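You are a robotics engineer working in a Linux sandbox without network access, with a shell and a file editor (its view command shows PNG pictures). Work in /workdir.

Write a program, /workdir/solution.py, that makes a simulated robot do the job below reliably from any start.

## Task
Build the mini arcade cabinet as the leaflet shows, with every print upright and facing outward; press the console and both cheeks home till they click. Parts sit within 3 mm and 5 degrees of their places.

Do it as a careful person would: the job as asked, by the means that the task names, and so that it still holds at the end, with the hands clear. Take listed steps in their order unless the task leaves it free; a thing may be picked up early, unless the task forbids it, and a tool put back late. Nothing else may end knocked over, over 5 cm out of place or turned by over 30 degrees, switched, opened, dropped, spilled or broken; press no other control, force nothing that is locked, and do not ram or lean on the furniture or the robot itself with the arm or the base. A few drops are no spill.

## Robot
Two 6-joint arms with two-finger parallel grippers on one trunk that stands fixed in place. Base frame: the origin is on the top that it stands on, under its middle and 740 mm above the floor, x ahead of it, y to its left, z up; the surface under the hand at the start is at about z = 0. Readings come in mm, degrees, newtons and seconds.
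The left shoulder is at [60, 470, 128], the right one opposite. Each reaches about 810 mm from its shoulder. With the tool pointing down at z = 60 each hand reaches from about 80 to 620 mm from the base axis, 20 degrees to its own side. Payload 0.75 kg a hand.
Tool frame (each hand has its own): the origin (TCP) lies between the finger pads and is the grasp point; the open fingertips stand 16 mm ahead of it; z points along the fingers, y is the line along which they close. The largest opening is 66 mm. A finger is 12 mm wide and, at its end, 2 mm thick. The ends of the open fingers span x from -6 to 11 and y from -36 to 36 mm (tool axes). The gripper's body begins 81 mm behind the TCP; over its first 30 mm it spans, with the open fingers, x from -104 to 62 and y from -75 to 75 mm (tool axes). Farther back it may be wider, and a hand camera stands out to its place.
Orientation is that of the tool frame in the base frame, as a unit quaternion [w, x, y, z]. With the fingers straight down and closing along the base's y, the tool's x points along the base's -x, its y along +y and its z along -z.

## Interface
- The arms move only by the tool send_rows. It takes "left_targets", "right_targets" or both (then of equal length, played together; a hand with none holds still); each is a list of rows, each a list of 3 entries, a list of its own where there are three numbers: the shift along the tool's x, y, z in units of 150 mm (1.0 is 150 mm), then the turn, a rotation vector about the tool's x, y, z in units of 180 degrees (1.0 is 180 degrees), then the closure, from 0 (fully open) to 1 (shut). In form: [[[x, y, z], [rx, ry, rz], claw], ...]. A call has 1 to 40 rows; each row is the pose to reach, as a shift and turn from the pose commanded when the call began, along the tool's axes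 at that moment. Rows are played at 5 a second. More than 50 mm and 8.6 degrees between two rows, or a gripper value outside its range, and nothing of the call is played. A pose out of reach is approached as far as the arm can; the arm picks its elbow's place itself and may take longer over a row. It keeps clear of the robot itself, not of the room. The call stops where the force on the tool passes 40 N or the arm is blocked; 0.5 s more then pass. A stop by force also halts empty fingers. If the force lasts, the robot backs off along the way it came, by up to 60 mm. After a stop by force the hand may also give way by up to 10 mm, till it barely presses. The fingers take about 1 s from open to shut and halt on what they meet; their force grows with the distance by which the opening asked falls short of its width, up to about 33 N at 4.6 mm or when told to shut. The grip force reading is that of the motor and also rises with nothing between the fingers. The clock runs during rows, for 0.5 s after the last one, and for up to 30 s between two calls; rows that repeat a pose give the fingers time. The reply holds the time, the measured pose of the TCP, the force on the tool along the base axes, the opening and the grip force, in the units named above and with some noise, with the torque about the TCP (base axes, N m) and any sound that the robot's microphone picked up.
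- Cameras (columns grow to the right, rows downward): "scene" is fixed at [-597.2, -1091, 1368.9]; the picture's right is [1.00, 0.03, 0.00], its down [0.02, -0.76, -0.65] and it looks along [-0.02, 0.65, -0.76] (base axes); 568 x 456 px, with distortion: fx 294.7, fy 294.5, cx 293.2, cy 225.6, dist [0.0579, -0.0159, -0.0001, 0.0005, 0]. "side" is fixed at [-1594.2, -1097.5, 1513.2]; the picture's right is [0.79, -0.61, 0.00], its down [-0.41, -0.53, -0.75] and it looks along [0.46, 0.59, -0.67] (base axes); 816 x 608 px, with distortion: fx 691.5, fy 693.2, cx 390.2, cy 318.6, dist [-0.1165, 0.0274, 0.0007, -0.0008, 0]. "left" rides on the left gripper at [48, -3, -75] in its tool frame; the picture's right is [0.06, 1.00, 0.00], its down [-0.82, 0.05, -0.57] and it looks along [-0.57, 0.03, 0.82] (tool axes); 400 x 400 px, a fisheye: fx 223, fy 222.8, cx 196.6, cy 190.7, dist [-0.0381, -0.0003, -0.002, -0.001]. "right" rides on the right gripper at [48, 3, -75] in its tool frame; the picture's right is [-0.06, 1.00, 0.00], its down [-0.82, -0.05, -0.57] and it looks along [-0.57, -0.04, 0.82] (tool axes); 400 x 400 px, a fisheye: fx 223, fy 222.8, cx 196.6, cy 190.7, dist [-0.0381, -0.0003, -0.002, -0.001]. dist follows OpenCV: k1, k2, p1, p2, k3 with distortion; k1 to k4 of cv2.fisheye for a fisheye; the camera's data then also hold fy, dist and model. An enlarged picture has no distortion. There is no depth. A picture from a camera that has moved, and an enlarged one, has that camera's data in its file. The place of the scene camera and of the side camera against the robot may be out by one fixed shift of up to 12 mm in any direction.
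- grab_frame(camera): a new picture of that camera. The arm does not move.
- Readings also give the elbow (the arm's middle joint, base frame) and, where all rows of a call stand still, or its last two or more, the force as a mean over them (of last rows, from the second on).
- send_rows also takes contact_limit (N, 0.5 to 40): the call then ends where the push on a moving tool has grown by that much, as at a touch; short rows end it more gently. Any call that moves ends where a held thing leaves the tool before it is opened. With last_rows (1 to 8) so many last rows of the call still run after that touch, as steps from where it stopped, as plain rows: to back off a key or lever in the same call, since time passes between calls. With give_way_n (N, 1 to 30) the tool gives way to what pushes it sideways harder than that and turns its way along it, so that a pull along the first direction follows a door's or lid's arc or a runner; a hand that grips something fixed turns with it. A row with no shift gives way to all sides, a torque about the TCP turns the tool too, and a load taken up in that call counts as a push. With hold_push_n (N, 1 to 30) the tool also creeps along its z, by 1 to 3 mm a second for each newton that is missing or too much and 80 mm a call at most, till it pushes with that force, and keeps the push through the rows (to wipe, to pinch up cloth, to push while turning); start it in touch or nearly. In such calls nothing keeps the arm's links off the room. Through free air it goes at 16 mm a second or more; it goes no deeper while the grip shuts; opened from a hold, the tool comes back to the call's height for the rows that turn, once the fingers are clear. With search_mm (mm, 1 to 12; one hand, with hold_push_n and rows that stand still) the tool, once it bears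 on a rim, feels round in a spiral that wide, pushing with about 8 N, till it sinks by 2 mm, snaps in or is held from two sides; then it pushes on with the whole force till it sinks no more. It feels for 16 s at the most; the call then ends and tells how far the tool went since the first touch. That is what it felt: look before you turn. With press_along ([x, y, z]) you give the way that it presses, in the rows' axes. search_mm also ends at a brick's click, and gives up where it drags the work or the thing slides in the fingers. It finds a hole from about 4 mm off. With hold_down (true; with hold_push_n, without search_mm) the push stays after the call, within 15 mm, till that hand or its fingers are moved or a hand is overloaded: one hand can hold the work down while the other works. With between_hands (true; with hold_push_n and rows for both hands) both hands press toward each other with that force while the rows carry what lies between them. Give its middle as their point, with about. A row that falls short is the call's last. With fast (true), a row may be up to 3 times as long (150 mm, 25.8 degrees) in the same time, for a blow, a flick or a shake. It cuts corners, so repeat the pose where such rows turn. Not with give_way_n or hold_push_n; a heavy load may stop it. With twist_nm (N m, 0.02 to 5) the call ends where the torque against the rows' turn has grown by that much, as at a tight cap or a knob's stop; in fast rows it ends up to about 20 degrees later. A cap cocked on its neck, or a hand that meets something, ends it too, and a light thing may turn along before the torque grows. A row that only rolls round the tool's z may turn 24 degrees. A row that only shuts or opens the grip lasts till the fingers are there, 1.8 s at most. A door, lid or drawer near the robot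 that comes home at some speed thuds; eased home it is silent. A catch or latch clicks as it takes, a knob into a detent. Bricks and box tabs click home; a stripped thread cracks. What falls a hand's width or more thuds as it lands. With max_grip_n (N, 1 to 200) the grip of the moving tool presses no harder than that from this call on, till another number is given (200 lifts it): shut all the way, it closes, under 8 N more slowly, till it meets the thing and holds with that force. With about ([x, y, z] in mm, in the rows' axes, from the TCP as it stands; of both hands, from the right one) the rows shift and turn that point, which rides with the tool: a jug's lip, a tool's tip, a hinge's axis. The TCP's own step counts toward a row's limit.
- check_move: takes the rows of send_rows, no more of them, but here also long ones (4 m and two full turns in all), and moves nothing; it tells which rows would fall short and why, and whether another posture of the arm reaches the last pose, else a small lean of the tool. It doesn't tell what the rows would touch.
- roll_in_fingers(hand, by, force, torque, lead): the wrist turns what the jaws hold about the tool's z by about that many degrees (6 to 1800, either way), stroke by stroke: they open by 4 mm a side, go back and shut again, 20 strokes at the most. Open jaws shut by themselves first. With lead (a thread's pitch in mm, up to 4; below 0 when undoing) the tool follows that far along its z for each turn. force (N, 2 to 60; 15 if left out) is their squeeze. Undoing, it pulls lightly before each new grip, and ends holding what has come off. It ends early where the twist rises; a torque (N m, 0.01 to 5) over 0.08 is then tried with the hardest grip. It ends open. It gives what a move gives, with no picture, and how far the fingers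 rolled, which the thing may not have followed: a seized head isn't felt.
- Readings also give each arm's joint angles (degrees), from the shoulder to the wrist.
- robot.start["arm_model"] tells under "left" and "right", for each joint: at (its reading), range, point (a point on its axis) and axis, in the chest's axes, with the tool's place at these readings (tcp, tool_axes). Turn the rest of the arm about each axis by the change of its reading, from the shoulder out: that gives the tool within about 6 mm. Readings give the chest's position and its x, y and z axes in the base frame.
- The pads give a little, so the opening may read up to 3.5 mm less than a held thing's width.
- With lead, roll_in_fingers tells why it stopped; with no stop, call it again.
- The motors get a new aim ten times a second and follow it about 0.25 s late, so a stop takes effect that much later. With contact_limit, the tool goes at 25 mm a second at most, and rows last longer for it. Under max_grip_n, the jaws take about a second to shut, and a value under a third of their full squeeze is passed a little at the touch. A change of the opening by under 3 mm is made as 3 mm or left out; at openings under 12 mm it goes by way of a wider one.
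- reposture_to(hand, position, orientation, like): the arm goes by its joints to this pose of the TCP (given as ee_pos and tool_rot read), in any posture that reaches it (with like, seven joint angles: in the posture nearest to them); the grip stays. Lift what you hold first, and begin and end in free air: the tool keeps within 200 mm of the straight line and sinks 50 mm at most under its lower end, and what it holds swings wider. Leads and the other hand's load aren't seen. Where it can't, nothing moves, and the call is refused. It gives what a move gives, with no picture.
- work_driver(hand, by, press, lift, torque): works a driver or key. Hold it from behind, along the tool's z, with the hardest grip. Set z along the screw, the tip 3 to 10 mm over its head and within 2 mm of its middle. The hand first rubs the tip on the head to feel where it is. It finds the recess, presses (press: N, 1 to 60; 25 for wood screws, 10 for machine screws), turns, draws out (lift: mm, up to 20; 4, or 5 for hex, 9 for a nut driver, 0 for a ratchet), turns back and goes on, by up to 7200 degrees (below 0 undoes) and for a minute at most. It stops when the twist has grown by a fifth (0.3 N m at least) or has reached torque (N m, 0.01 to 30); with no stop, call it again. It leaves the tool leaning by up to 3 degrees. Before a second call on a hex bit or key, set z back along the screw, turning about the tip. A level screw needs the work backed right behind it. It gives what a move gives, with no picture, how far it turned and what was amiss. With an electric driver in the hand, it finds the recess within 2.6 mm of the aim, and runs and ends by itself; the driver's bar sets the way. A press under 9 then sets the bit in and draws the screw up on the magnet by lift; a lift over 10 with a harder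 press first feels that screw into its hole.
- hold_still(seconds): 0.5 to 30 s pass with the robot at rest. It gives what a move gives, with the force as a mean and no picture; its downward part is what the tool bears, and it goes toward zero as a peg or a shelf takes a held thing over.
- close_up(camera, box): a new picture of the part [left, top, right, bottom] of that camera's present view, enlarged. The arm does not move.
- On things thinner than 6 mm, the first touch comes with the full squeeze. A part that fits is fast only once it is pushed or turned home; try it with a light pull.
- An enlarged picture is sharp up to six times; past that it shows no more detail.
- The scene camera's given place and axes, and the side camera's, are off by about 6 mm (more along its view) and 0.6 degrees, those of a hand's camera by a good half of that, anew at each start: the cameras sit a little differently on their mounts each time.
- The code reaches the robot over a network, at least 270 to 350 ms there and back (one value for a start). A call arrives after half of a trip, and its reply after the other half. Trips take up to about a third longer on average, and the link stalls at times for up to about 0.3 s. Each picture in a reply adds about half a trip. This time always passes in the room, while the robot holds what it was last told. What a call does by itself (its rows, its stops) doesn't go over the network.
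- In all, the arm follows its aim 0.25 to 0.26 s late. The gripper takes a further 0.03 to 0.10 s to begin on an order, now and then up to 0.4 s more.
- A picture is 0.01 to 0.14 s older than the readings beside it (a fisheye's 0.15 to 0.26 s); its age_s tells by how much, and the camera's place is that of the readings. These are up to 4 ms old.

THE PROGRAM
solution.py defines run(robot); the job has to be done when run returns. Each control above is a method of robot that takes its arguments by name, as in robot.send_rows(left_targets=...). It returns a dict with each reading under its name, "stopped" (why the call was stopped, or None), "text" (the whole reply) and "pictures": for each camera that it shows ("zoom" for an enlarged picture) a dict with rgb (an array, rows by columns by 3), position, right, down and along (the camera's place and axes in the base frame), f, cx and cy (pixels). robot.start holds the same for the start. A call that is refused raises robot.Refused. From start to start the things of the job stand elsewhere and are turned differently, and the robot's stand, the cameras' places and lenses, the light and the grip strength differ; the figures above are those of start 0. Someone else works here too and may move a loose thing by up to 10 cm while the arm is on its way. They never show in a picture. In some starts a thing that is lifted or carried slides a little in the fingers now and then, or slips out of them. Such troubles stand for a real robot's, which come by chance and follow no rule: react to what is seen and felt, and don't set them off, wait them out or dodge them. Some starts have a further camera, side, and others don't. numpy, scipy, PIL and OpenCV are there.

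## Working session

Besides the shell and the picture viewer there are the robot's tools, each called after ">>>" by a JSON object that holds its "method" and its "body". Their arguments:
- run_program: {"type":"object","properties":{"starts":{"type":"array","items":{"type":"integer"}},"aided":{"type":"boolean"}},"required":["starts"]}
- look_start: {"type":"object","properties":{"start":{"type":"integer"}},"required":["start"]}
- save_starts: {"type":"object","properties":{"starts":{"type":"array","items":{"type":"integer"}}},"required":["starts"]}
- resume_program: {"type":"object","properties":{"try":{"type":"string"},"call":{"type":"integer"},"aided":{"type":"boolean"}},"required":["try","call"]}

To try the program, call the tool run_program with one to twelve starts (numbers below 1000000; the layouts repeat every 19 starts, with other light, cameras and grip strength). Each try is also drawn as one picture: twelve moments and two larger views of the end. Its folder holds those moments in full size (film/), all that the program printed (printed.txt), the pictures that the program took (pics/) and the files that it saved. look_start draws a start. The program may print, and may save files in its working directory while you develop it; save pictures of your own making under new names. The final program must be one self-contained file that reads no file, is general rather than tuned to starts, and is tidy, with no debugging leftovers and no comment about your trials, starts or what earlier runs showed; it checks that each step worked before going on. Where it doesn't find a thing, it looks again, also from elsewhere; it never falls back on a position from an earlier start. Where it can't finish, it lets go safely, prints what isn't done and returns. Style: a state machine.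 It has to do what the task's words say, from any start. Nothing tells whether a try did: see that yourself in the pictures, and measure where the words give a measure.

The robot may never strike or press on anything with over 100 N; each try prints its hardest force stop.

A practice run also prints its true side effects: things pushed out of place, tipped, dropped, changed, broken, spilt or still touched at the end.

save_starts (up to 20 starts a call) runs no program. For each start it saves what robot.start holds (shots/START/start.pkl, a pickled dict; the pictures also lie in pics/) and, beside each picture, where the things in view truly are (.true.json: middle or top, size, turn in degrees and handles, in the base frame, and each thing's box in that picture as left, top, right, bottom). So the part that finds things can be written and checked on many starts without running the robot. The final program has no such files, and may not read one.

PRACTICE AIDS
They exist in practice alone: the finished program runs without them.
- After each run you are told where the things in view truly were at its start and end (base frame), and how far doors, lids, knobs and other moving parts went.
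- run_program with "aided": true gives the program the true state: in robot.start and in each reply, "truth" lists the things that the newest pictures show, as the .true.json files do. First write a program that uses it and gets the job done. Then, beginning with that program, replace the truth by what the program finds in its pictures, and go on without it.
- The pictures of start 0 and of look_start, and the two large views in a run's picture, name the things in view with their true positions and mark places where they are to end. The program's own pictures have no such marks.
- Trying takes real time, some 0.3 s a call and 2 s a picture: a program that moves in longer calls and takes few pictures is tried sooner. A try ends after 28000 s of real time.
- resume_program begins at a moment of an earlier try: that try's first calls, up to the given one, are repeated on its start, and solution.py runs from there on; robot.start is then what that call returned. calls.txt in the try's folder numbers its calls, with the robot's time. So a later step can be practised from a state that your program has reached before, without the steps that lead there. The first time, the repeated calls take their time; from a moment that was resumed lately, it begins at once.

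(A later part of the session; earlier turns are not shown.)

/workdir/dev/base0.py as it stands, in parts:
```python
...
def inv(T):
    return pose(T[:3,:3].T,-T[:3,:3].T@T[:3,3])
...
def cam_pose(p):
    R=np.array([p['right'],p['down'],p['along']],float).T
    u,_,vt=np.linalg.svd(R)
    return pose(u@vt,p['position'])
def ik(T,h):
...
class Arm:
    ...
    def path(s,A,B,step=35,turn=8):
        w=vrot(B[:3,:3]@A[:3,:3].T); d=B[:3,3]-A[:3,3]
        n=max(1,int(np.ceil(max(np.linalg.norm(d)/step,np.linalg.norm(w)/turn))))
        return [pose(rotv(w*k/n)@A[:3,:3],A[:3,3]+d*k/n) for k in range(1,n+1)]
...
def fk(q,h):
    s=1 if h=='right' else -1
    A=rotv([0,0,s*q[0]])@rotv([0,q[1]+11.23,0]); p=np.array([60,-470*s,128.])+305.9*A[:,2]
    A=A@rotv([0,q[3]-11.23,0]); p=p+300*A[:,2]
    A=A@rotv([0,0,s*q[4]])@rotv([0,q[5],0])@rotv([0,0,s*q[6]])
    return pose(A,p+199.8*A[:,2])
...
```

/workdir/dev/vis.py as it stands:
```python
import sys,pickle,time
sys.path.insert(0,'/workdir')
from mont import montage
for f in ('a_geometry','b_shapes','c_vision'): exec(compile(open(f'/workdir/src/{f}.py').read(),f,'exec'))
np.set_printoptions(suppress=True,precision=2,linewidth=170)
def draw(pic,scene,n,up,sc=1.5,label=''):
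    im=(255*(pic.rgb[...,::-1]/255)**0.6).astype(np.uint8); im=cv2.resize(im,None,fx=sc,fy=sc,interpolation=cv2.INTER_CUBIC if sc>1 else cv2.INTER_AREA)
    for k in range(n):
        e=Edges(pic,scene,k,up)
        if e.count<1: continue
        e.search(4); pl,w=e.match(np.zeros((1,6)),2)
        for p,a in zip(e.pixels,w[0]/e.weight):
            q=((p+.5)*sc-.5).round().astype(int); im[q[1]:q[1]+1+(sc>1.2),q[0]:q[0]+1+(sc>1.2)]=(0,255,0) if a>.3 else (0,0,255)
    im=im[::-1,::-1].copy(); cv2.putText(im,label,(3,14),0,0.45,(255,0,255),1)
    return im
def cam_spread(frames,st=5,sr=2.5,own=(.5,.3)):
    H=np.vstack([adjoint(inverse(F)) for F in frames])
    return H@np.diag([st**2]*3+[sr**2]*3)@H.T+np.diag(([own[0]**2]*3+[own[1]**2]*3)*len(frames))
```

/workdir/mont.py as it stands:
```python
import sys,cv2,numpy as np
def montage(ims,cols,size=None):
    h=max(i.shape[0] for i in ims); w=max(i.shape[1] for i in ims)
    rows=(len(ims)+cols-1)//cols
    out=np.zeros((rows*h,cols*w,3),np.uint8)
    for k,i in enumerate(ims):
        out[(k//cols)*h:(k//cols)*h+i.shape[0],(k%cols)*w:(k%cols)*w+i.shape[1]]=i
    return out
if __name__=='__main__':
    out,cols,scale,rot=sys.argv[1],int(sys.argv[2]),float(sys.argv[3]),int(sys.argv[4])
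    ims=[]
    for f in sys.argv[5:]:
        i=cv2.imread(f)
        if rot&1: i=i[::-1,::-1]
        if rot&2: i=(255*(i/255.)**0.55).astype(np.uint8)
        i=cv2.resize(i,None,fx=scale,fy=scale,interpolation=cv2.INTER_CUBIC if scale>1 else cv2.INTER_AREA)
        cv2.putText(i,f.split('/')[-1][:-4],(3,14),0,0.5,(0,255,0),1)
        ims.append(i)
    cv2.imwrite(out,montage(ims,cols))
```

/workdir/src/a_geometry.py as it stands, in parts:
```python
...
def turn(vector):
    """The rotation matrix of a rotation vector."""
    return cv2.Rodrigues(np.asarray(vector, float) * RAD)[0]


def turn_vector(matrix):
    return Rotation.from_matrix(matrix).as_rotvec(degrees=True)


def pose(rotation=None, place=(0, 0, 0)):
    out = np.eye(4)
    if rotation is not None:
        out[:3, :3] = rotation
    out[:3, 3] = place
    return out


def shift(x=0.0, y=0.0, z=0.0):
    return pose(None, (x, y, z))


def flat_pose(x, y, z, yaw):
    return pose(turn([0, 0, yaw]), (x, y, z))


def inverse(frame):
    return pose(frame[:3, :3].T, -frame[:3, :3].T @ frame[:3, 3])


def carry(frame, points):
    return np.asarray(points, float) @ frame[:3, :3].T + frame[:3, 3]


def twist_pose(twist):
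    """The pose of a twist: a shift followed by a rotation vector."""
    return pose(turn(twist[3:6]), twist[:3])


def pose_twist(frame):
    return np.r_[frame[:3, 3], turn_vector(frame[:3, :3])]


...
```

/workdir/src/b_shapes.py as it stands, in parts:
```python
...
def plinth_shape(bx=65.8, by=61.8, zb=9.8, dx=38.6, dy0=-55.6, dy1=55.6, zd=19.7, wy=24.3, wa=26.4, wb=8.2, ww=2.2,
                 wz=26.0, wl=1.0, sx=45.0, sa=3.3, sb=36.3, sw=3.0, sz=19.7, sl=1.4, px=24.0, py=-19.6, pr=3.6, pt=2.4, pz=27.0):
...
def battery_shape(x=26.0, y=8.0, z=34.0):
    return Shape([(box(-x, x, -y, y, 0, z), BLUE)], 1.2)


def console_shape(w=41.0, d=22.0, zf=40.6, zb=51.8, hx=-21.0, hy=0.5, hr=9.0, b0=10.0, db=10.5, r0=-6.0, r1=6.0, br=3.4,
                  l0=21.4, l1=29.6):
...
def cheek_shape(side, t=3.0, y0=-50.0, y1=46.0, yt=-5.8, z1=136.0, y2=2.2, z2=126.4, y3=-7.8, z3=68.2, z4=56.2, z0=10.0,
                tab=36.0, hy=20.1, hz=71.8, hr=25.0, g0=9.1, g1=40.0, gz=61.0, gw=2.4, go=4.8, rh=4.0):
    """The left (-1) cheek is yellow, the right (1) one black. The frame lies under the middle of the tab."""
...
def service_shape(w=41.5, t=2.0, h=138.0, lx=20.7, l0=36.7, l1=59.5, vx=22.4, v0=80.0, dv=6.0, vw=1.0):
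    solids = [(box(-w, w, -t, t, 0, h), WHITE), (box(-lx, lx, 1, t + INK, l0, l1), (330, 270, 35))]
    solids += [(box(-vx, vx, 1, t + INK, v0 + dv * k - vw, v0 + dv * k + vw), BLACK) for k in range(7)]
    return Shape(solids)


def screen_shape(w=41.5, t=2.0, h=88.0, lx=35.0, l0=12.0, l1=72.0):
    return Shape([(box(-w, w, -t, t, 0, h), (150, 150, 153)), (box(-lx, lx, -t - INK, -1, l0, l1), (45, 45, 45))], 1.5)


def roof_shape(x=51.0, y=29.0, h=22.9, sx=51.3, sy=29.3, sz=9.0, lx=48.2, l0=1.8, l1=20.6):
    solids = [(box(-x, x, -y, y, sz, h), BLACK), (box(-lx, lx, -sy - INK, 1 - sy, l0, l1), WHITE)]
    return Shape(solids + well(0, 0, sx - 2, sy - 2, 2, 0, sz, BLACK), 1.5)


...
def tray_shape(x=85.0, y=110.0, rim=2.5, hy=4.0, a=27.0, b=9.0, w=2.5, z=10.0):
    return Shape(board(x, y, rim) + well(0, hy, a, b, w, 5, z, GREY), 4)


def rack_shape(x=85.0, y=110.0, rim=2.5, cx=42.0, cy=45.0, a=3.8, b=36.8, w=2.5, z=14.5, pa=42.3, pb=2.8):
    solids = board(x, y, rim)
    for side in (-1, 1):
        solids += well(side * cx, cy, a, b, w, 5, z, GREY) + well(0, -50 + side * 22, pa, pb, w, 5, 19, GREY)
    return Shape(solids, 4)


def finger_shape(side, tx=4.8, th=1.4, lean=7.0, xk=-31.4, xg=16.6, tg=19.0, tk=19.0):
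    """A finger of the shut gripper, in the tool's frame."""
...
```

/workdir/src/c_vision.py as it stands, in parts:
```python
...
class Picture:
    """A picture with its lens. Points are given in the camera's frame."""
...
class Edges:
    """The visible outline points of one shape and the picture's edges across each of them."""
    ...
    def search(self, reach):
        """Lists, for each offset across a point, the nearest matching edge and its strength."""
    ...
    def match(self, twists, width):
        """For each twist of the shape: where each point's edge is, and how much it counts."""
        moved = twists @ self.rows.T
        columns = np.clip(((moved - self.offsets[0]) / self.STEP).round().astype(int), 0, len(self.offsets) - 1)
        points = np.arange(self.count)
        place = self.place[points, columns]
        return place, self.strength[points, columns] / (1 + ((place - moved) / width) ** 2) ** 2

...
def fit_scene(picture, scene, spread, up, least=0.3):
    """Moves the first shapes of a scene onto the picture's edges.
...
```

```bash
cd /workdir; cat >> dev/vis.py <<'E'
import inspect
from scipy.spatial import cKDTree
def refine(maker,args,views,fixed=(),rounds=3,sig=1.0,soft={}):
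    """views: list of [pic, scene(with the shape first), up]"""
    P={k:v.default for k,v in inspect.signature(maker).parameters.items() if v.default is not inspect._empty}
    P0=dict(P); names=[k for k in P if k not in fixed]
    for it in range(rounds):
        sh=maker(*args,**P); D=[]
        for n in names:
            s2=maker(*args,**{**P,n:P[n]+0.002}); _,j=cKDTree(np.c_[s2.points,abs(s2.ways)*5]).query(np.c_[sh.points,abs(sh.ways)*5])
            d=s2.points[j]-sh.points; d-=sh.ways*(d*sh.ways).sum(1,keepdims=True); d/=0.002; d[np.linalg.norm(d,axis=1)>8]=0; D.append(d)
        D=np.array(D); pw=np.array([1/soft.get(n,sig)**2 for n in names]); A=np.diag(pw); b=pw*np.array([P0[n]-P[n] for n in names]); rs=[]; shs=[]
        for v in views:
            pic,scene,up=v; scene[0]=(sh,scene[0][1])
            fr,info,s=fit_scene(pic,scene,np.diag([1.,1,1,.5,.5,.5])**2,up); scene[0]=(sh,fr[0])
            if not s[0] or s[0]<.45: continue
            e=Edges(pic,scene,0,up,1500); e.search(4); pl,w=e.match(np.zeros((1,6)),1.5); pl,w=np.where(w[0]>0,pl[0],0),w[0]/(0.3**2+(0.13*e.scale)**2)/10
            Jp=np.einsum('nk,pnk->np',e.rows[:,:3],D[:,e.chosen]); Jx=e.rows
            Hx=np.linalg.inv(Jx.T*w@Jx+np.eye(6)*.01); B=Jp.T*w@Jx
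            A+=Jp.T*w@Jp-B@Hx@B.T; b+=Jp.T*w@pl-B@Hx@(Jx.T*w@pl); rs.append(np.sqrt((w*pl**2).sum()/w.sum())); shs.append(s[0])
        d=np.linalg.solve(A,b)
        for n,x in zip(names,d): P[n]+=float(x)*1.2
        print(it,len(rs),'rms',np.mean(rs).round(3),'share',np.mean(shs).round(3))
    sd=np.sqrt(np.diag(np.linalg.inv(A)))
    print(', '.join(f'{n}={P[n]:.2f}({s:.2f})' for n,s in zip(names,sd)))
    return P
def shapes(): return dict(plinth=plinth_shape(),battery=battery_shape(),console=console_shape(),yellow=cheek_shape(-1),black=cheek_shape(1),service=service_shape(),screen=screen_shape(),roof=roof_shape(),tray=tray_shape(),rack=rack_shape())
FULL={'cabinet plinth':'plinth','battery pack':'battery','control console':'console','yellow side cheek':'yellow','black side cheek':'black','service panel':'service','screen panel':'screen','marquee roof':'roof','cabinet parts tray':'tray','panel rack':'rack'}
def true_world(truth,S):
    return {FULL[t['name']]:flat_pose(*t['centre'][:2],t['foot_top_z'][0],t['yaw'])@shift(*-S[FULL[t['name']]].middle[:2]) for t in truth if t['name'] in FULL}
def start_truth(s):
    import json,glob
    return [t for f in glob.glob(f'/workdir/shots/{s}/pics/*.true.json') for t in json.load(open(f))['things']]
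E
cat > /tmp/a.py <<'E'
exec(open('/workdir/dev/vis.py').read())
S=shapes(); F=[finger_shape(-1),finger_shape(1)]
G={'cabinet plinth':['plinth'],'cabinet parts tray':['console','roof','battery','tray'],'panel rack':['yellow','black','service','screen','rack']}
out=[]
for s in (5,15,17):
    log=pickle.load(open(f'runs/005_start{s}/calib.pkl','rb')); W=true_world(start_truth(s),S); sh_=[]
    for k,e in enumerate(log):
        if e['name']=='own': continue
        names=G[e['name']]; pic=Picture(e['pic']); best=None
        for rx,ry in [(0,0),(3,0),(-3,0),(0,3),(0,-3)]:
            C=pose(turn([rx,ry,0]))@inverse(pic.stated); up=C[:3,2]
            scene=[(S[n],C@W[n]) for n in names+[m for m in S if m not in names]]+[(F[j],inverse(pic.stated)@e['T']@shift(0,33*(2*j-1),3)) for j in (0,1)]
            fr,info,sh=fit_scene(pic,scene,cam_spread([f for _,f in scene[:len(names)]],8,2.5),up)
            sc=np.mean([x or 0 for x in sh])
            if best is None or sc>best[0]: best=(sc,fr,info,sh)
            if sc>.62: break
        sh_.append(round(float(best[0]),2)); out.append(dict(s=s,k=k,names=names,fr=best[1],info=best[2],sh=best[3],sc=best[0]))
    print(s,sh_)
pickle.dump(out,open('/tmp/fits.pkl','wb'))
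E
time python3 /tmp/a.py
```

```text
5 [0.87, 0.86, 0.75, 0.72, 0.75, 0.79, 0.79, 0.79, 0.78, 0.79, 0.79, 0.78, 0.82, 0.79, 0.89, 0.88, 0.88, 0.88, 0.9, 0.89, 0.89, 0.79, 0.78, 0.78, 0.78, 0.83, 0.88, 0.81, 0.85, 0.87, 0.85, 0.86, 0.83, 0.8, 0.91, 0.78, 0.84, 0.86, 0.82, 0.92, 0.91, 0.91, 0.93, 0.92, 0.91, 0.8, 0.93, 0.93, 0.84, 0.87, 0.8, 0.8, 0.8, 0.81, 0.8, 0.85, 0.84, 0.88, 0.83, 0.73]
15 [0.78, 0.91, 0.88, 0.77, 0.72, 0.85, 0.85, 0.85, 0.84, 0.86, 0.74, 0.79, 0.79, 0.84, 0.82, 0.79, 0.75, 0.75, 0.75, 0.76, 0.76, 0.74, 0.81, 0.88, 0.7, 0.78, 0.87, 0.83, 0.88, 0.85, 0.88, 0.84, 0.9, 0.83, 0.81, 0.78, 0.87, 0.82, 0.81, 0.83, 0.84, 0.83, 0.84, 0.83, 0.85, 0.88, 0.92, 0.9, 0.91, 0.88, 0.88, 0.87, 0.84, 0.87, 0.84, 0.95, 0.83, 0.82, 0.88, 0.83, 0.71, 0.78, 0.67, 0.81, 0.79, 0.84, 0.74, 0.76]
17 [0.83, 0.75, 0.71, 0.87, 0.8, 0.92, 0.92, 0.92, 0.92, 0.93, 0.8, 0.79, 0.93, 0.81, 0.81, 0.89, 0.71, 0.7, 0.7, 0.7, 0.7, 0.79, 0.8, 0.79, 0.76, 0.84, 0.87, 0.88, 0.81, 0.8, 0.82, 0.87, 0.87, 0.87, 0.89, 0.91, 0.82, 0.78, 0.86, 0.87, 0.86, 0.86, 0.85, 0.87, 0.79, 0.87, 0.89, 0.8, 0.79, 0.89, 0.89, 0.88, 0.87, 0.87, 0.87, 0.88, 0.82, 0.8, 0.89, 0.71, 0.79, 0.75, 0.7, 0.81, 0.76, 0.77, 0.67, 0.75]
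real	0m26.898s
user	0m51.666s
sys	0m0.765s
```

```bash
cd /workdir; export OMP_NUM_THREADS=1 OPENBLAS_NUM_THREADS=1; cat > /tmp/b.py <<'E'
exec(open('/workdir/dev/vis.py').read())
S=shapes(); F=[finger_shape(-1),finger_shape(1)]
out=pickle.load(open('/tmp/fits.pkl','rb')); logs={s:pickle.load(open(f'runs/005_start{s}/calib.pkl','rb')) for s in (5,15,17)}
def views(name,step=1):
    V=[]
    for o in out:
        if name in o['names'] and (o['sh'][o['names'].index(name)] or 0)>.5:
            e=logs[o['s']][o['k']]; pic=Picture(e['pic']); j=o['names'].index(name)
            sc=[(S[n],f) for n,f in zip(o['names'],o['fr'])]; sc.insert(0,sc.pop(j))
            V.append([pic,sc+[(F[j],inverse(pic.stated)@e['T']@shift(0,31*(2*j-1),5)) for j in (0,1)],sc[0][1][:3,2]])
    return V[::step]
if sys.argv[1]=='0':
    refine(plinth_shape,(),views('plinth',2),fixed=('sx',),soft=dict(bx=.15,by=.15))
    refine(console_shape,(),views('console'),fixed=('w','b0','db','r0','r1','br'))
    refine(battery_shape,(),views('battery'),fixed=('x',))
    refine(roof_shape,(),views('roof'),fixed=('x',))
    refine(tray_shape,(),views('tray'),fixed=('x',))
else:
    refine(cheek_shape,(-1,),views('yellow'),fixed=('y1',))
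    refine(cheek_shape,(1,),views('black'),fixed=('y1',))
    refine(service_shape,(),views('service'),fixed=('w','h'))
    refine(screen_shape,(),views('screen'),fixed=('w','h'))
    refine(rack_shape,(),views('rack'),fixed=('x',))
    for n in ('yellow','black','service','screen'):
        print(n,np.median([pose_twist(inverse(o['fr'][4])@o['fr'][o['names'].index(n)]) for o in out if n in o['names']],0))
E
python3 /tmp/b.py 0 > /tmp/o0 & python3 /tmp/b.py 1 > /tmp/o1; wait; cat /tmp/o0 /tmp/o1
```

```text
0 75 rms 0.48 share 0.827
1 75 rms 0.337 share 0.877
2 75 rms 0.325 share 0.88
bx=65.55(0.01), by=61.60(0.01), zb=9.62(0.04), dx=38.52(0.02), dy0=-55.77(0.02), dy1=55.82(0.02), zd=19.65(0.04), wy=24.04(0.01), wa=26.54(0.02), wb=8.54(0.01), ww=2.27(0.02), wz=26.92(0.05), wl=0.88(0.01), sa=3.42(0.01), sb=36.43(0.02), sw=2.93(0.01), sz=20.12(0.04), sl=1.18(0.01), px=24.00(0.02), py=-19.98(0.02), pr=3.79(0.02), pt=2.88(0.03), pz=26.34(0.19)
0 27 rms 0.231 share 0.891
1 27 rms 0.169 share 0.904
2 27 rms 0.167 share 0.908
d=22.01(0.03), zf=40.96(0.17), zb=51.93(0.14), hx=-21.05(0.05), hy=-0.02(0.05), hr=8.85(0.04), l0=21.21(0.16), l1=30.49(0.18)
0 27 rms 0.274 share 0.878
1 27 rms 0.258 share 0.89
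2 27 rms 0.255 share 0.895
y=8.10(0.03), z=34.44(0.67)
0 27 rms 0.219 share 0.909
1 27 rms 0.193 share 0.921
2 27 rms 0.186 share 0.923
y=29.27(0.03), h=22.77(0.10), sx=51.30(0.05), sy=29.31(0.04), sz=8.23(0.73), lx=48.15(0.09), l0=1.59(0.14), l1=20.38(0.14)
0 27 rms 0.543 share 0.73
1 27 rms 0.501 share 0.751
2 27 rms 0.493 share 0.752
y=110.19(0.07), rim=2.34(0.03), hy=4.23(0.06), a=27.05(0.09), b=9.18(0.09), w=2.07(0.07), z=11.29(0.14)
0 19 rms 0.376 share 0.757
1 19 rms 0.332 share 0.772
2 19 rms 0.324 share 0.775
t=3.05(0.02), y0=-49.10(0.34), yt=-5.60(0.24), z1=136.35(0.33), y2=2.41(0.22), z2=126.17(0.45), y3=-7.25(0.23), z3=68.04(0.33), z4=56.12(0.41), z0=10.31(0.59), tab=36.55(0.42), hy=20.41(0.13), hz=71.74(0.31), hr=24.39(0.11), g0=9.33(0.17), g1=40.03(0.10), gz=61.10(0.83), gw=2.30(0.05), go=5.15(0.05), rh=3.75(0.06)
0 19 rms 0.312 share 0.859
1 19 rms 0.25 share 0.874
2 19 rms 0.242 share 0.876
t=3.02(0.02), y0=-48.91(0.31), yt=-5.43(0.22), z1=136.29(0.30), y2=2.58(0.21), z2=126.36(0.45), y3=-7.37(0.20), z3=68.57(0.29), z4=56.69(0.36), z0=11.32(0.51), tab=36.50(0.34), hy=20.63(0.15), hz=72.07(0.29), hr=24.82(0.12), g0=9.38(0.16), g1=40.07(0.07), gz=60.91(0.74), gw=2.28(0.04), go=5.29(0.05), rh=3.89(0.05)
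0 19 rms 0.328 share 0.748
1 19 rms 0.224 share 0.786
2 19 rms 0.199 share 0.779
t=2.09(0.02), lx=22.38(0.07), l0=37.19(0.45), l1=58.41(0.33), vx=24.35(0.10), v0=79.83(0.29), dv=5.94(0.05), vw=1.15(0.06)
0 18 rms 0.223 share 0.873
1 18 rms 0.23 share 0.864
2 18 rms 0.224 share 0.867
t=2.06(0.02), lx=35.43(0.89), l0=12.00(1.00), l1=71.95(0.98)
0 16 rms 0.506 share 0.627
1 16 rms 0.486 share 0.639
2 16 rms 0.463 share 0.649
y=110.23(0.08), rim=2.63(0.05), cx=42.07(0.04), cy=45.29(0.15), a=3.48(0.08), b=37.39(0.15), w=2.32(0.05), z=15.11(0.16), pa=42.09(0.10), pb=2.96(0.06)
yellow [-42.08  45.21   5.45  -0.2   -0.03  -0.02]
black [41.95 45.06  5.86 -0.24 -0.09  0.13]
service [  0.07 -28.03   5.65  -0.28  -0.03   0.04]
screen [  0.13 -71.97   5.51  -0.15  -0.06   0.05]
```

```bash
cd /workdir; export OMP_NUM_THREADS=1 OPENBLAS_NUM_THREADS=1; cat > dev/setp.py <<'E'
import re,sys
s=open('/workdir/src/b_shapes.py').read()
for spec in sys.argv[1:]:
    fn,ps=spec.split(':'); m=re.search(r'def %s_shape\(.*?\):'%fn,s,re.S); t=m.group(0)
    for p in ps.split(','):
        k,v=p.split('='); t,n=re.subn(r'\b%s=[-\d.]+'%k,f'{k}={v}',t); assert n==1,(fn,k)
    s=s.replace(m.group(0),t)
open('/workdir/src/b_shapes.py','w').write(s)
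E
python3 dev/setp.py plinth:bx=65.55,by=61.6,zb=9.62,dx=38.5,dy0=-55.8,dy1=55.8,zd=19.7,wy=24.0,wa=26.54,wb=8.54,ww=2.27,wz=26.95,wl=0.9,sa=3.42,sb=36.43,sw=2.93,sz=20.05,sl=1.18,py=-20,pr=3.8,pt=2.85,pz=26.4 console:zf=41,zb=52,hy=0,hr=8.9,l0=21.3,l1=30.6 battery:y=8.05 roof:y=29.25,x=51.1,h=22.85,l0=1.6,l1=20.4 cheek:yt=-6,y2=2,z2=126,y3=-8,z3=68,z4=56,z0=10.3,hy=20.2,hz=71.7,hr=24.8,g0=9,gw=2.35,go=5.35 service:lx=22.4,l0=37.2,l1=58.4,vx=24.35,v0=79.8,dv=5.94,vw=1.15 tray:y=110.1,rim=2.4,hy=4.1,w=2.1,z=11.2,b=9.1 rack:y=110.1,a=3.6,b=37.2,w=2.35,z=15,pa=42.1,pb=2.9
python3 /tmp/a.py >/dev/null
cat > /tmp/c.py <<'E'
exec(open('/workdir/dev/vis.py').read())
sys.path.insert(0,'dev'); import base0
from scipy.optimize import least_squares
out=pickle.load(open('/tmp/fits.pkl','rb')); logs={s:pickle.load(open(f'runs/005_start{s}/calib.pkl','rb')) for s in (5,15,17)}
for s in logs:
  for h in ('left','right'):
    E=[e for e in logs[s] if e['hand']==h]
    A=np.vstack([np.c_[e['T'][:3,:3],np.eye(3)] for e in E]); b=np.concatenate([e['pic']['position']-e['T'][:3,3] for e in E])
    x=np.linalg.lstsq(A,b,rcond=None)[0]; rv=np.array([turn_vector(e['T'][:3,:3].T@base0.cam_pose(e['pic'])[:3,:3]) for e in E])
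    print(s,h,x,(A@x-b).std().round(2),rv.mean(0).round(3).tolist(),rv.std(0))
    Fq=[base0.fk(e['q'],h) for e in E]
    for nm,b in (('ee',np.concatenate([e['T'][:3,3]-f[:3,3] for e,f in zip(E,Fq)])),('cam',np.concatenate([e['pic']['position']-f[:3,3] for e,f in zip(E,Fq)]))):
        x=np.linalg.lstsq(A,b,rcond=None)[0]; print('   vs fk',nm,x,(A@x-b).std().round(2))
    d=np.array([base0.ik(e['T'],h)[0]-e['q'] for e in E]); print('   ',d.mean(0),d.std(0))
E
python3 /tmp/c.py
```

```text
5 left [ 47.03  -2.89 -73.5   -0.58   0.85  -0.15] 0.18 [-28.087, -26.436, 83.594] [0.05 0.05 0.05]
   vs fk ee [ 0.    0.07 -0.3   0.07  0.02 -0.21] 0.27
   vs fk cam [ 47.03  -2.82 -73.79  -0.51   0.87  -0.36] 0.27
    [-0.01 -0.    0.   -0.01  0.01  0.01  0.05] [0.04 0.05 0.   0.08 0.05 0.09 0.06]
5 right [ 47.99   2.93 -74.47  -0.94   0.07  -0.12] 0.18 [-26.863, -28.523, 90.162] [0.05 0.06 0.05]
   vs fk ee [-0.08 -0.03 -0.09 -0.04  0.06  0.03] 0.27
   vs fk cam [ 47.91   2.9  -74.57  -0.98   0.12  -0.09] 0.28
    [-0.01  0.    0.   -0.02  0.03  0.01  0.02] [0.05 0.06 0.   0.1  0.11 0.09 0.1 ]
15 left [ 47.94  -2.89 -74.74  -0.69  -0.43  -0.11] 0.18 [-28.066, -26.479, 83.632] [0.11 0.09 0.07]
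   vs fk ee [-0.07  0.02 -0.16  0.03 -0.01 -0.03] 0.23
   vs fk cam [ 47.86  -2.87 -74.9   -0.66  -0.44  -0.14] 0.24
    [-0.01 -0.01  0.   -0.02 -0.01 -0.    0.03] [0.04 0.06 0.   0.08 0.06 0.07 0.06]
15 right [ 47.91   2.83 -74.74  -0.18  -0.62  -0.26] 0.18 [-26.821, -28.519, 90.175] [0.09 0.1  0.05]
   vs fk ee [-0.05 -0.02  0.04 -0.01 -0.05  0.1 ] 0.24
   vs fk cam [ 47.87   2.81 -74.7   -0.19  -0.67  -0.16] 0.24
    [-0.   -0.02  0.    0.02  0.02 -0.02  0.02] [0.04 0.05 0.   0.05 0.09 0.05 0.1 ]
17 left [ 48.08  -2.89 -74.54   0.77  -0.61   0.04] 0.18 [-28.096, -26.475, 83.66] [0.06 0.05 0.04]
   vs fk ee [-0.19 -0.01 -0.36 -0.   -0.01 -0.28] 0.26
   vs fk cam [ 47.89  -2.9  -74.89   0.76  -0.63  -0.24] 0.26
    [-0.01  0.01  0.   -0.03 -0.03  0.06  0.08] [0.05 0.06 0.   0.08 0.06 0.06 0.07]
17 right [ 47.93   2.87 -74.58   0.87   0.07  -0.19] 0.17 [-26.877, -28.547, 90.236] [0.06 0.07 0.04]
   vs fk ee [-0.16  0.06  0.05  0.02 -0.13  0.08] 0.21
   vs fk cam [ 47.76   2.93 -74.53   0.89  -0.06  -0.11] 0.22
    [-0.01 -0.02  0.    0.01 -0.01 -0.02  0.03] [0.06 0.05 0.   0.07 0.1  0.08 0.13]
```

```bash
cd /workdir; export OMP_NUM_THREADS=1 OPENBLAS_NUM_THREADS=1; cat > /tmp/c.py <<'E'
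exec(open('/workdir/dev/vis.py').read())
sys.path.insert(0,'dev'); import base0
from scipy.optimize import least_squares
S=shapes()
out=pickle.load(open('/tmp/fits.pkl','rb')); logs={s:pickle.load(open(f'runs/005_start{s}/calib.pkl','rb')) for s in (5,15,17)}
MOUNT={'left':twist_pose([47.9,-2.9,-74.6,-28.08,-26.46,83.63]),'right':twist_pose([47.9,2.9,-74.6,-26.85,-28.53,90.19])}
def chain(q,s):
    A=turn([0,0,s*q[0]]); p=np.array([60,-470*s,128.]); ax=[s*A[:,2],A[:,1]]; pt=[p,p]
    A=A@turn([0,q[1]+11.23,0]); p=p+305.9*A[:,2]; ax+=[A[:,1]]; pt+=[p]
    A=A@turn([0,q[2]-11.23,0]); p=p+300*A[:,2]; ax+=[s*A[:,2]]; A=A@turn([0,0,s*q[3]]); ax+=[A[:,1]]; A=A@turn([0,q[4],0]); ax+=[s*A[:,2]]; pt+=[p,p,p]
    A=A@turn([0,0,s*q[5]]); return pose(A,p+199.7*A[:,2]),np.array(ax),np.array(pt)
def torque(q,s):
    T,ax,pt=chain(q,s); tau=np.zeros(6)
    for m,c,n in ((0.8,pt[0]+.65*(pt[2]-pt[0]),2),(0.85,pt[2]+.65*(pt[3]-pt[2]),3),(0.85,carry(T,[-12,0,-110]),6)):
        tau[:n]+=(np.cross((c-pt[:n])/1000,[0,0,-9.81*m])*ax[:n]).sum(1)
    return tau
J6=[0,1,3,4,5,6]
for s in logs:
  W=true_world(start_truth(s),S); D={}
  for h in ('left','right'):
    D[h]=[]; prev=None
    for o in out:
        e=logs[o['s']][o['k']]
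        if o['s']!=s or e['hand']!=h: continue
        sg=1 if h=='right' else -1
        q=base0.ik(base0.cam_pose(e['pic'])@inverse(MOUNT[h]),h)[0][J6]; qc=base0.ik(e['cmd'],h)[0][J6]
        D[h].append((q,torque(q,sg),o,np.sign(q-prev) if prev is not None else 0*q,qc-base0.ik(e['T'],h)[0][J6])); prev=q
  for h in D:
    sg=1 if h=='right' else -1
    names=sorted({n for d in D[h] for n in d[2]['names']})
    for label,sd in (('off',[3]*6+[1e-3]*6+[4]*3+[.5]*3+[1e-3]*12),('sag',[3]*6+[1]*6+[4]*3+[.5]*3+[1e-3]*12),('sag+lash',[3]*6+[1]*6+[4]*3+[.5]*3+[1e-3]*6+[.5]*6),('all',[3]*6+[1]*6+[4]*3+[.5]*3+[3]*3+[1]*3+[.5]*6)):
        def res(x,raw=False):
            r=[];rr=[]
            for q,tau,o,dr,_ in D[h]:
                C=twist_pose(x[18:24])@chain(q+x[:6]+x[6:12]*tau+x[24:30]*dr,sg)[0]@MOUNT[h]@twist_pose(x[12:18])
                for j,n in enumerate(o['names']):
                    if (o['sh'][j] or 0)<.6: continue
                    t=pose_twist(inverse(o['fr'][j])@inverse(C)@W[n]@twist_pose(x[30+6*names.index(n):][:6])); 
                    I=o['info'][6*j:6*j+6,6*j:6*j+6]+np.eye(6)*1e-4
                    r+=list(np.linalg.cholesky(np.linalg.inv(np.linalg.inv(I)+np.diag([.4]*3+[.1]*3)**2*len(o['names']))).T@t)
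                    if n=='plinth': rr.append(t)
            return np.array(rr) if raw else np.r_[r,x[:30]/sd,x[30:]/([.5,.5,.3,.2,.2,.4]*len(names))]
        x=np.zeros(30+6*len(names))
        for it in range(2):
            r0=res(x); J=np.array([(res(x+1e-3*e)-r0)/1e-3 for e in np.eye(len(x))]).T if it==0 else J
            for _ in range(3): x-=np.linalg.lstsq(J,res(x),rcond=None)[0]
        print(s,h,label,'rms',np.sqrt((res(x,1)**2).mean(0)),'cost',(res(x)**2).sum().round())
        if label in('sag+lash',): print('    off',x[:6],'sag',x[6:12],'mount',x[12:18],'lash',x[24:30])
        if label=='all': print('    base',x[18:24])
E
time python3 /tmp/c.py
```

```text
5 left off rms [0.24 0.19 0.36 0.11 0.11 0.04] cost 80.0
5 left sag rms [0.26 0.15 0.3  0.14 0.11 0.03] cost 60.0
5 left sag+lash rms [0.25 0.14 0.29 0.14 0.11 0.03] cost 59.0
    off [ 0.4   0.43 -0.35 -1.99  0.09 -2.39] sag [-0.   -0.02  0.08 -0.3   0.07 -0.13] mount [-0.97 -0.43 -9.76 -0.16  0.05  0.13] lash [-0.   -0.01 -0.    0.    0.01  0.01]
5 left all rms [0.16 0.14 0.29 0.1  0.1  0.02] cost 35.0
    base [ 0.11 -2.04  0.25  0.01 -0.28 -0.37]
5 right off rms [0.23 0.15 0.45 0.15 0.14 0.05] cost 145.0
5 right sag rms [0.22 0.15 0.41 0.15 0.15 0.05] cost 132.0
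5 right sag+lash rms [0.21 0.18 0.38 0.15 0.15 0.05] cost 127.0
    off [-0.26 -0.39  0.33  1.28 -0.93  1.85] sag [ 0.    0.02  0.01  0.03 -0.16 -0.36] mount [-3.6   1.17 -1.06 -0.2   0.22  0.27] lash [ 0.   -0.02 -0.02 -0.01  0.01 -0.  ]
5 right all rms [0.15 0.16 0.39 0.14 0.15 0.04] cost 101.0
    base [-0.17 -0.59  0.51  0.06  0.1  -0.25]
15 left off rms [0.21 0.22 0.49 0.13 0.14 0.03] cost 131.0
15 left sag rms [0.23 0.22 0.41 0.13 0.13 0.02] cost 109.0
15 left sag+lash rms [0.23 0.22 0.41 0.12 0.12 0.02] cost 104.0
    off [ 0.95 -0.01 -1.55 -2.67 -0.67 -0.64] sag [ 0.    0.02  0.43  0.04 -0.4  -0.98] mount [-0.75  1.6   3.64 -0.1   0.08  0.09] lash [-0.   -0.01  0.02  0.    0.01 -0.  ]
15 left all rms [0.21 0.21 0.37 0.12 0.11 0.03] cost 79.0
    base [-0.2  -0.71 -3.11  0.35 -0.1   0.  ]
15 right off rms [0.33 0.21 0.47 0.14 0.1  0.03] cost 117.0
15 right sag rms [0.26 0.23 0.38 0.16 0.11 0.03] cost 94.0
15 right sag+lash rms [0.26 0.22 0.37 0.16 0.11 0.03] cost 92.0
    off [-0.47  0.    0.19  1.27 -0.2   1.22] sag [ 0.    0.01  0.   -0.26 -0.16  0.13] mount [ 0.37 -1.41 -1.3   0.09  0.07  0.08] lash [-0.    0.01 -0.01  0.   -0.02  0.  ]
15 right all rms [0.24 0.22 0.37 0.14 0.11 0.02] cost 82.0
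    base [ 0.19  0.09  1.95  0.19 -0.29  0.13]
17 left off rms [0.22 0.19 0.39 0.15 0.15 0.02] cost 95.0
17 left sag rms [0.22 0.17 0.38 0.15 0.14 0.02] cost 89.0
17 left sag+lash rms [0.22 0.17 0.35 0.15 0.14 0.02] cost 87.0
    off [ 0.4   0.09 -0.31 -1.47  0.28  1.96] sag [ 0.   -0.    0.08 -0.19 -0.19 -0.09] mount [-0.96 -3.12  3.37  0.44 -0.1  -0.12] lash [-0.01  0.01  0.02 -0.    0.01 -0.  ]
17 left all rms [0.21 0.17 0.36 0.14 0.14 0.02] cost 82.0
    base [ 0.   -0.77 -0.62  0.    0.02 -0.13]
17 right off rms [0.3  0.35 0.31 0.11 0.13 0.05] cost 176.0
17 right sag rms [0.28 0.32 0.35 0.1  0.12 0.05] cost 172.0
17 right sag+lash rms [0.29 0.32 0.35 0.1  0.13 0.05] cost 171.0
    off [ 0.25 -0.3  -0.08 -1.11  0.84 -1.36] sag [ 0.   -0.    0.03  0.08  0.06 -0.26] mount [ 1.44  1.36  2.98  0.06  0.09 -0.01] lash [0.   0.   0.   0.01 0.01 0.01]
17 right all rms [0.28 0.29 0.33 0.11 0.14 0.05] cost 113.0
    base [0.23 0.16 0.54 0.11 0.46 0.26]
real	0m17.280s
user	0m17.139s
sys	0m0.136s
```

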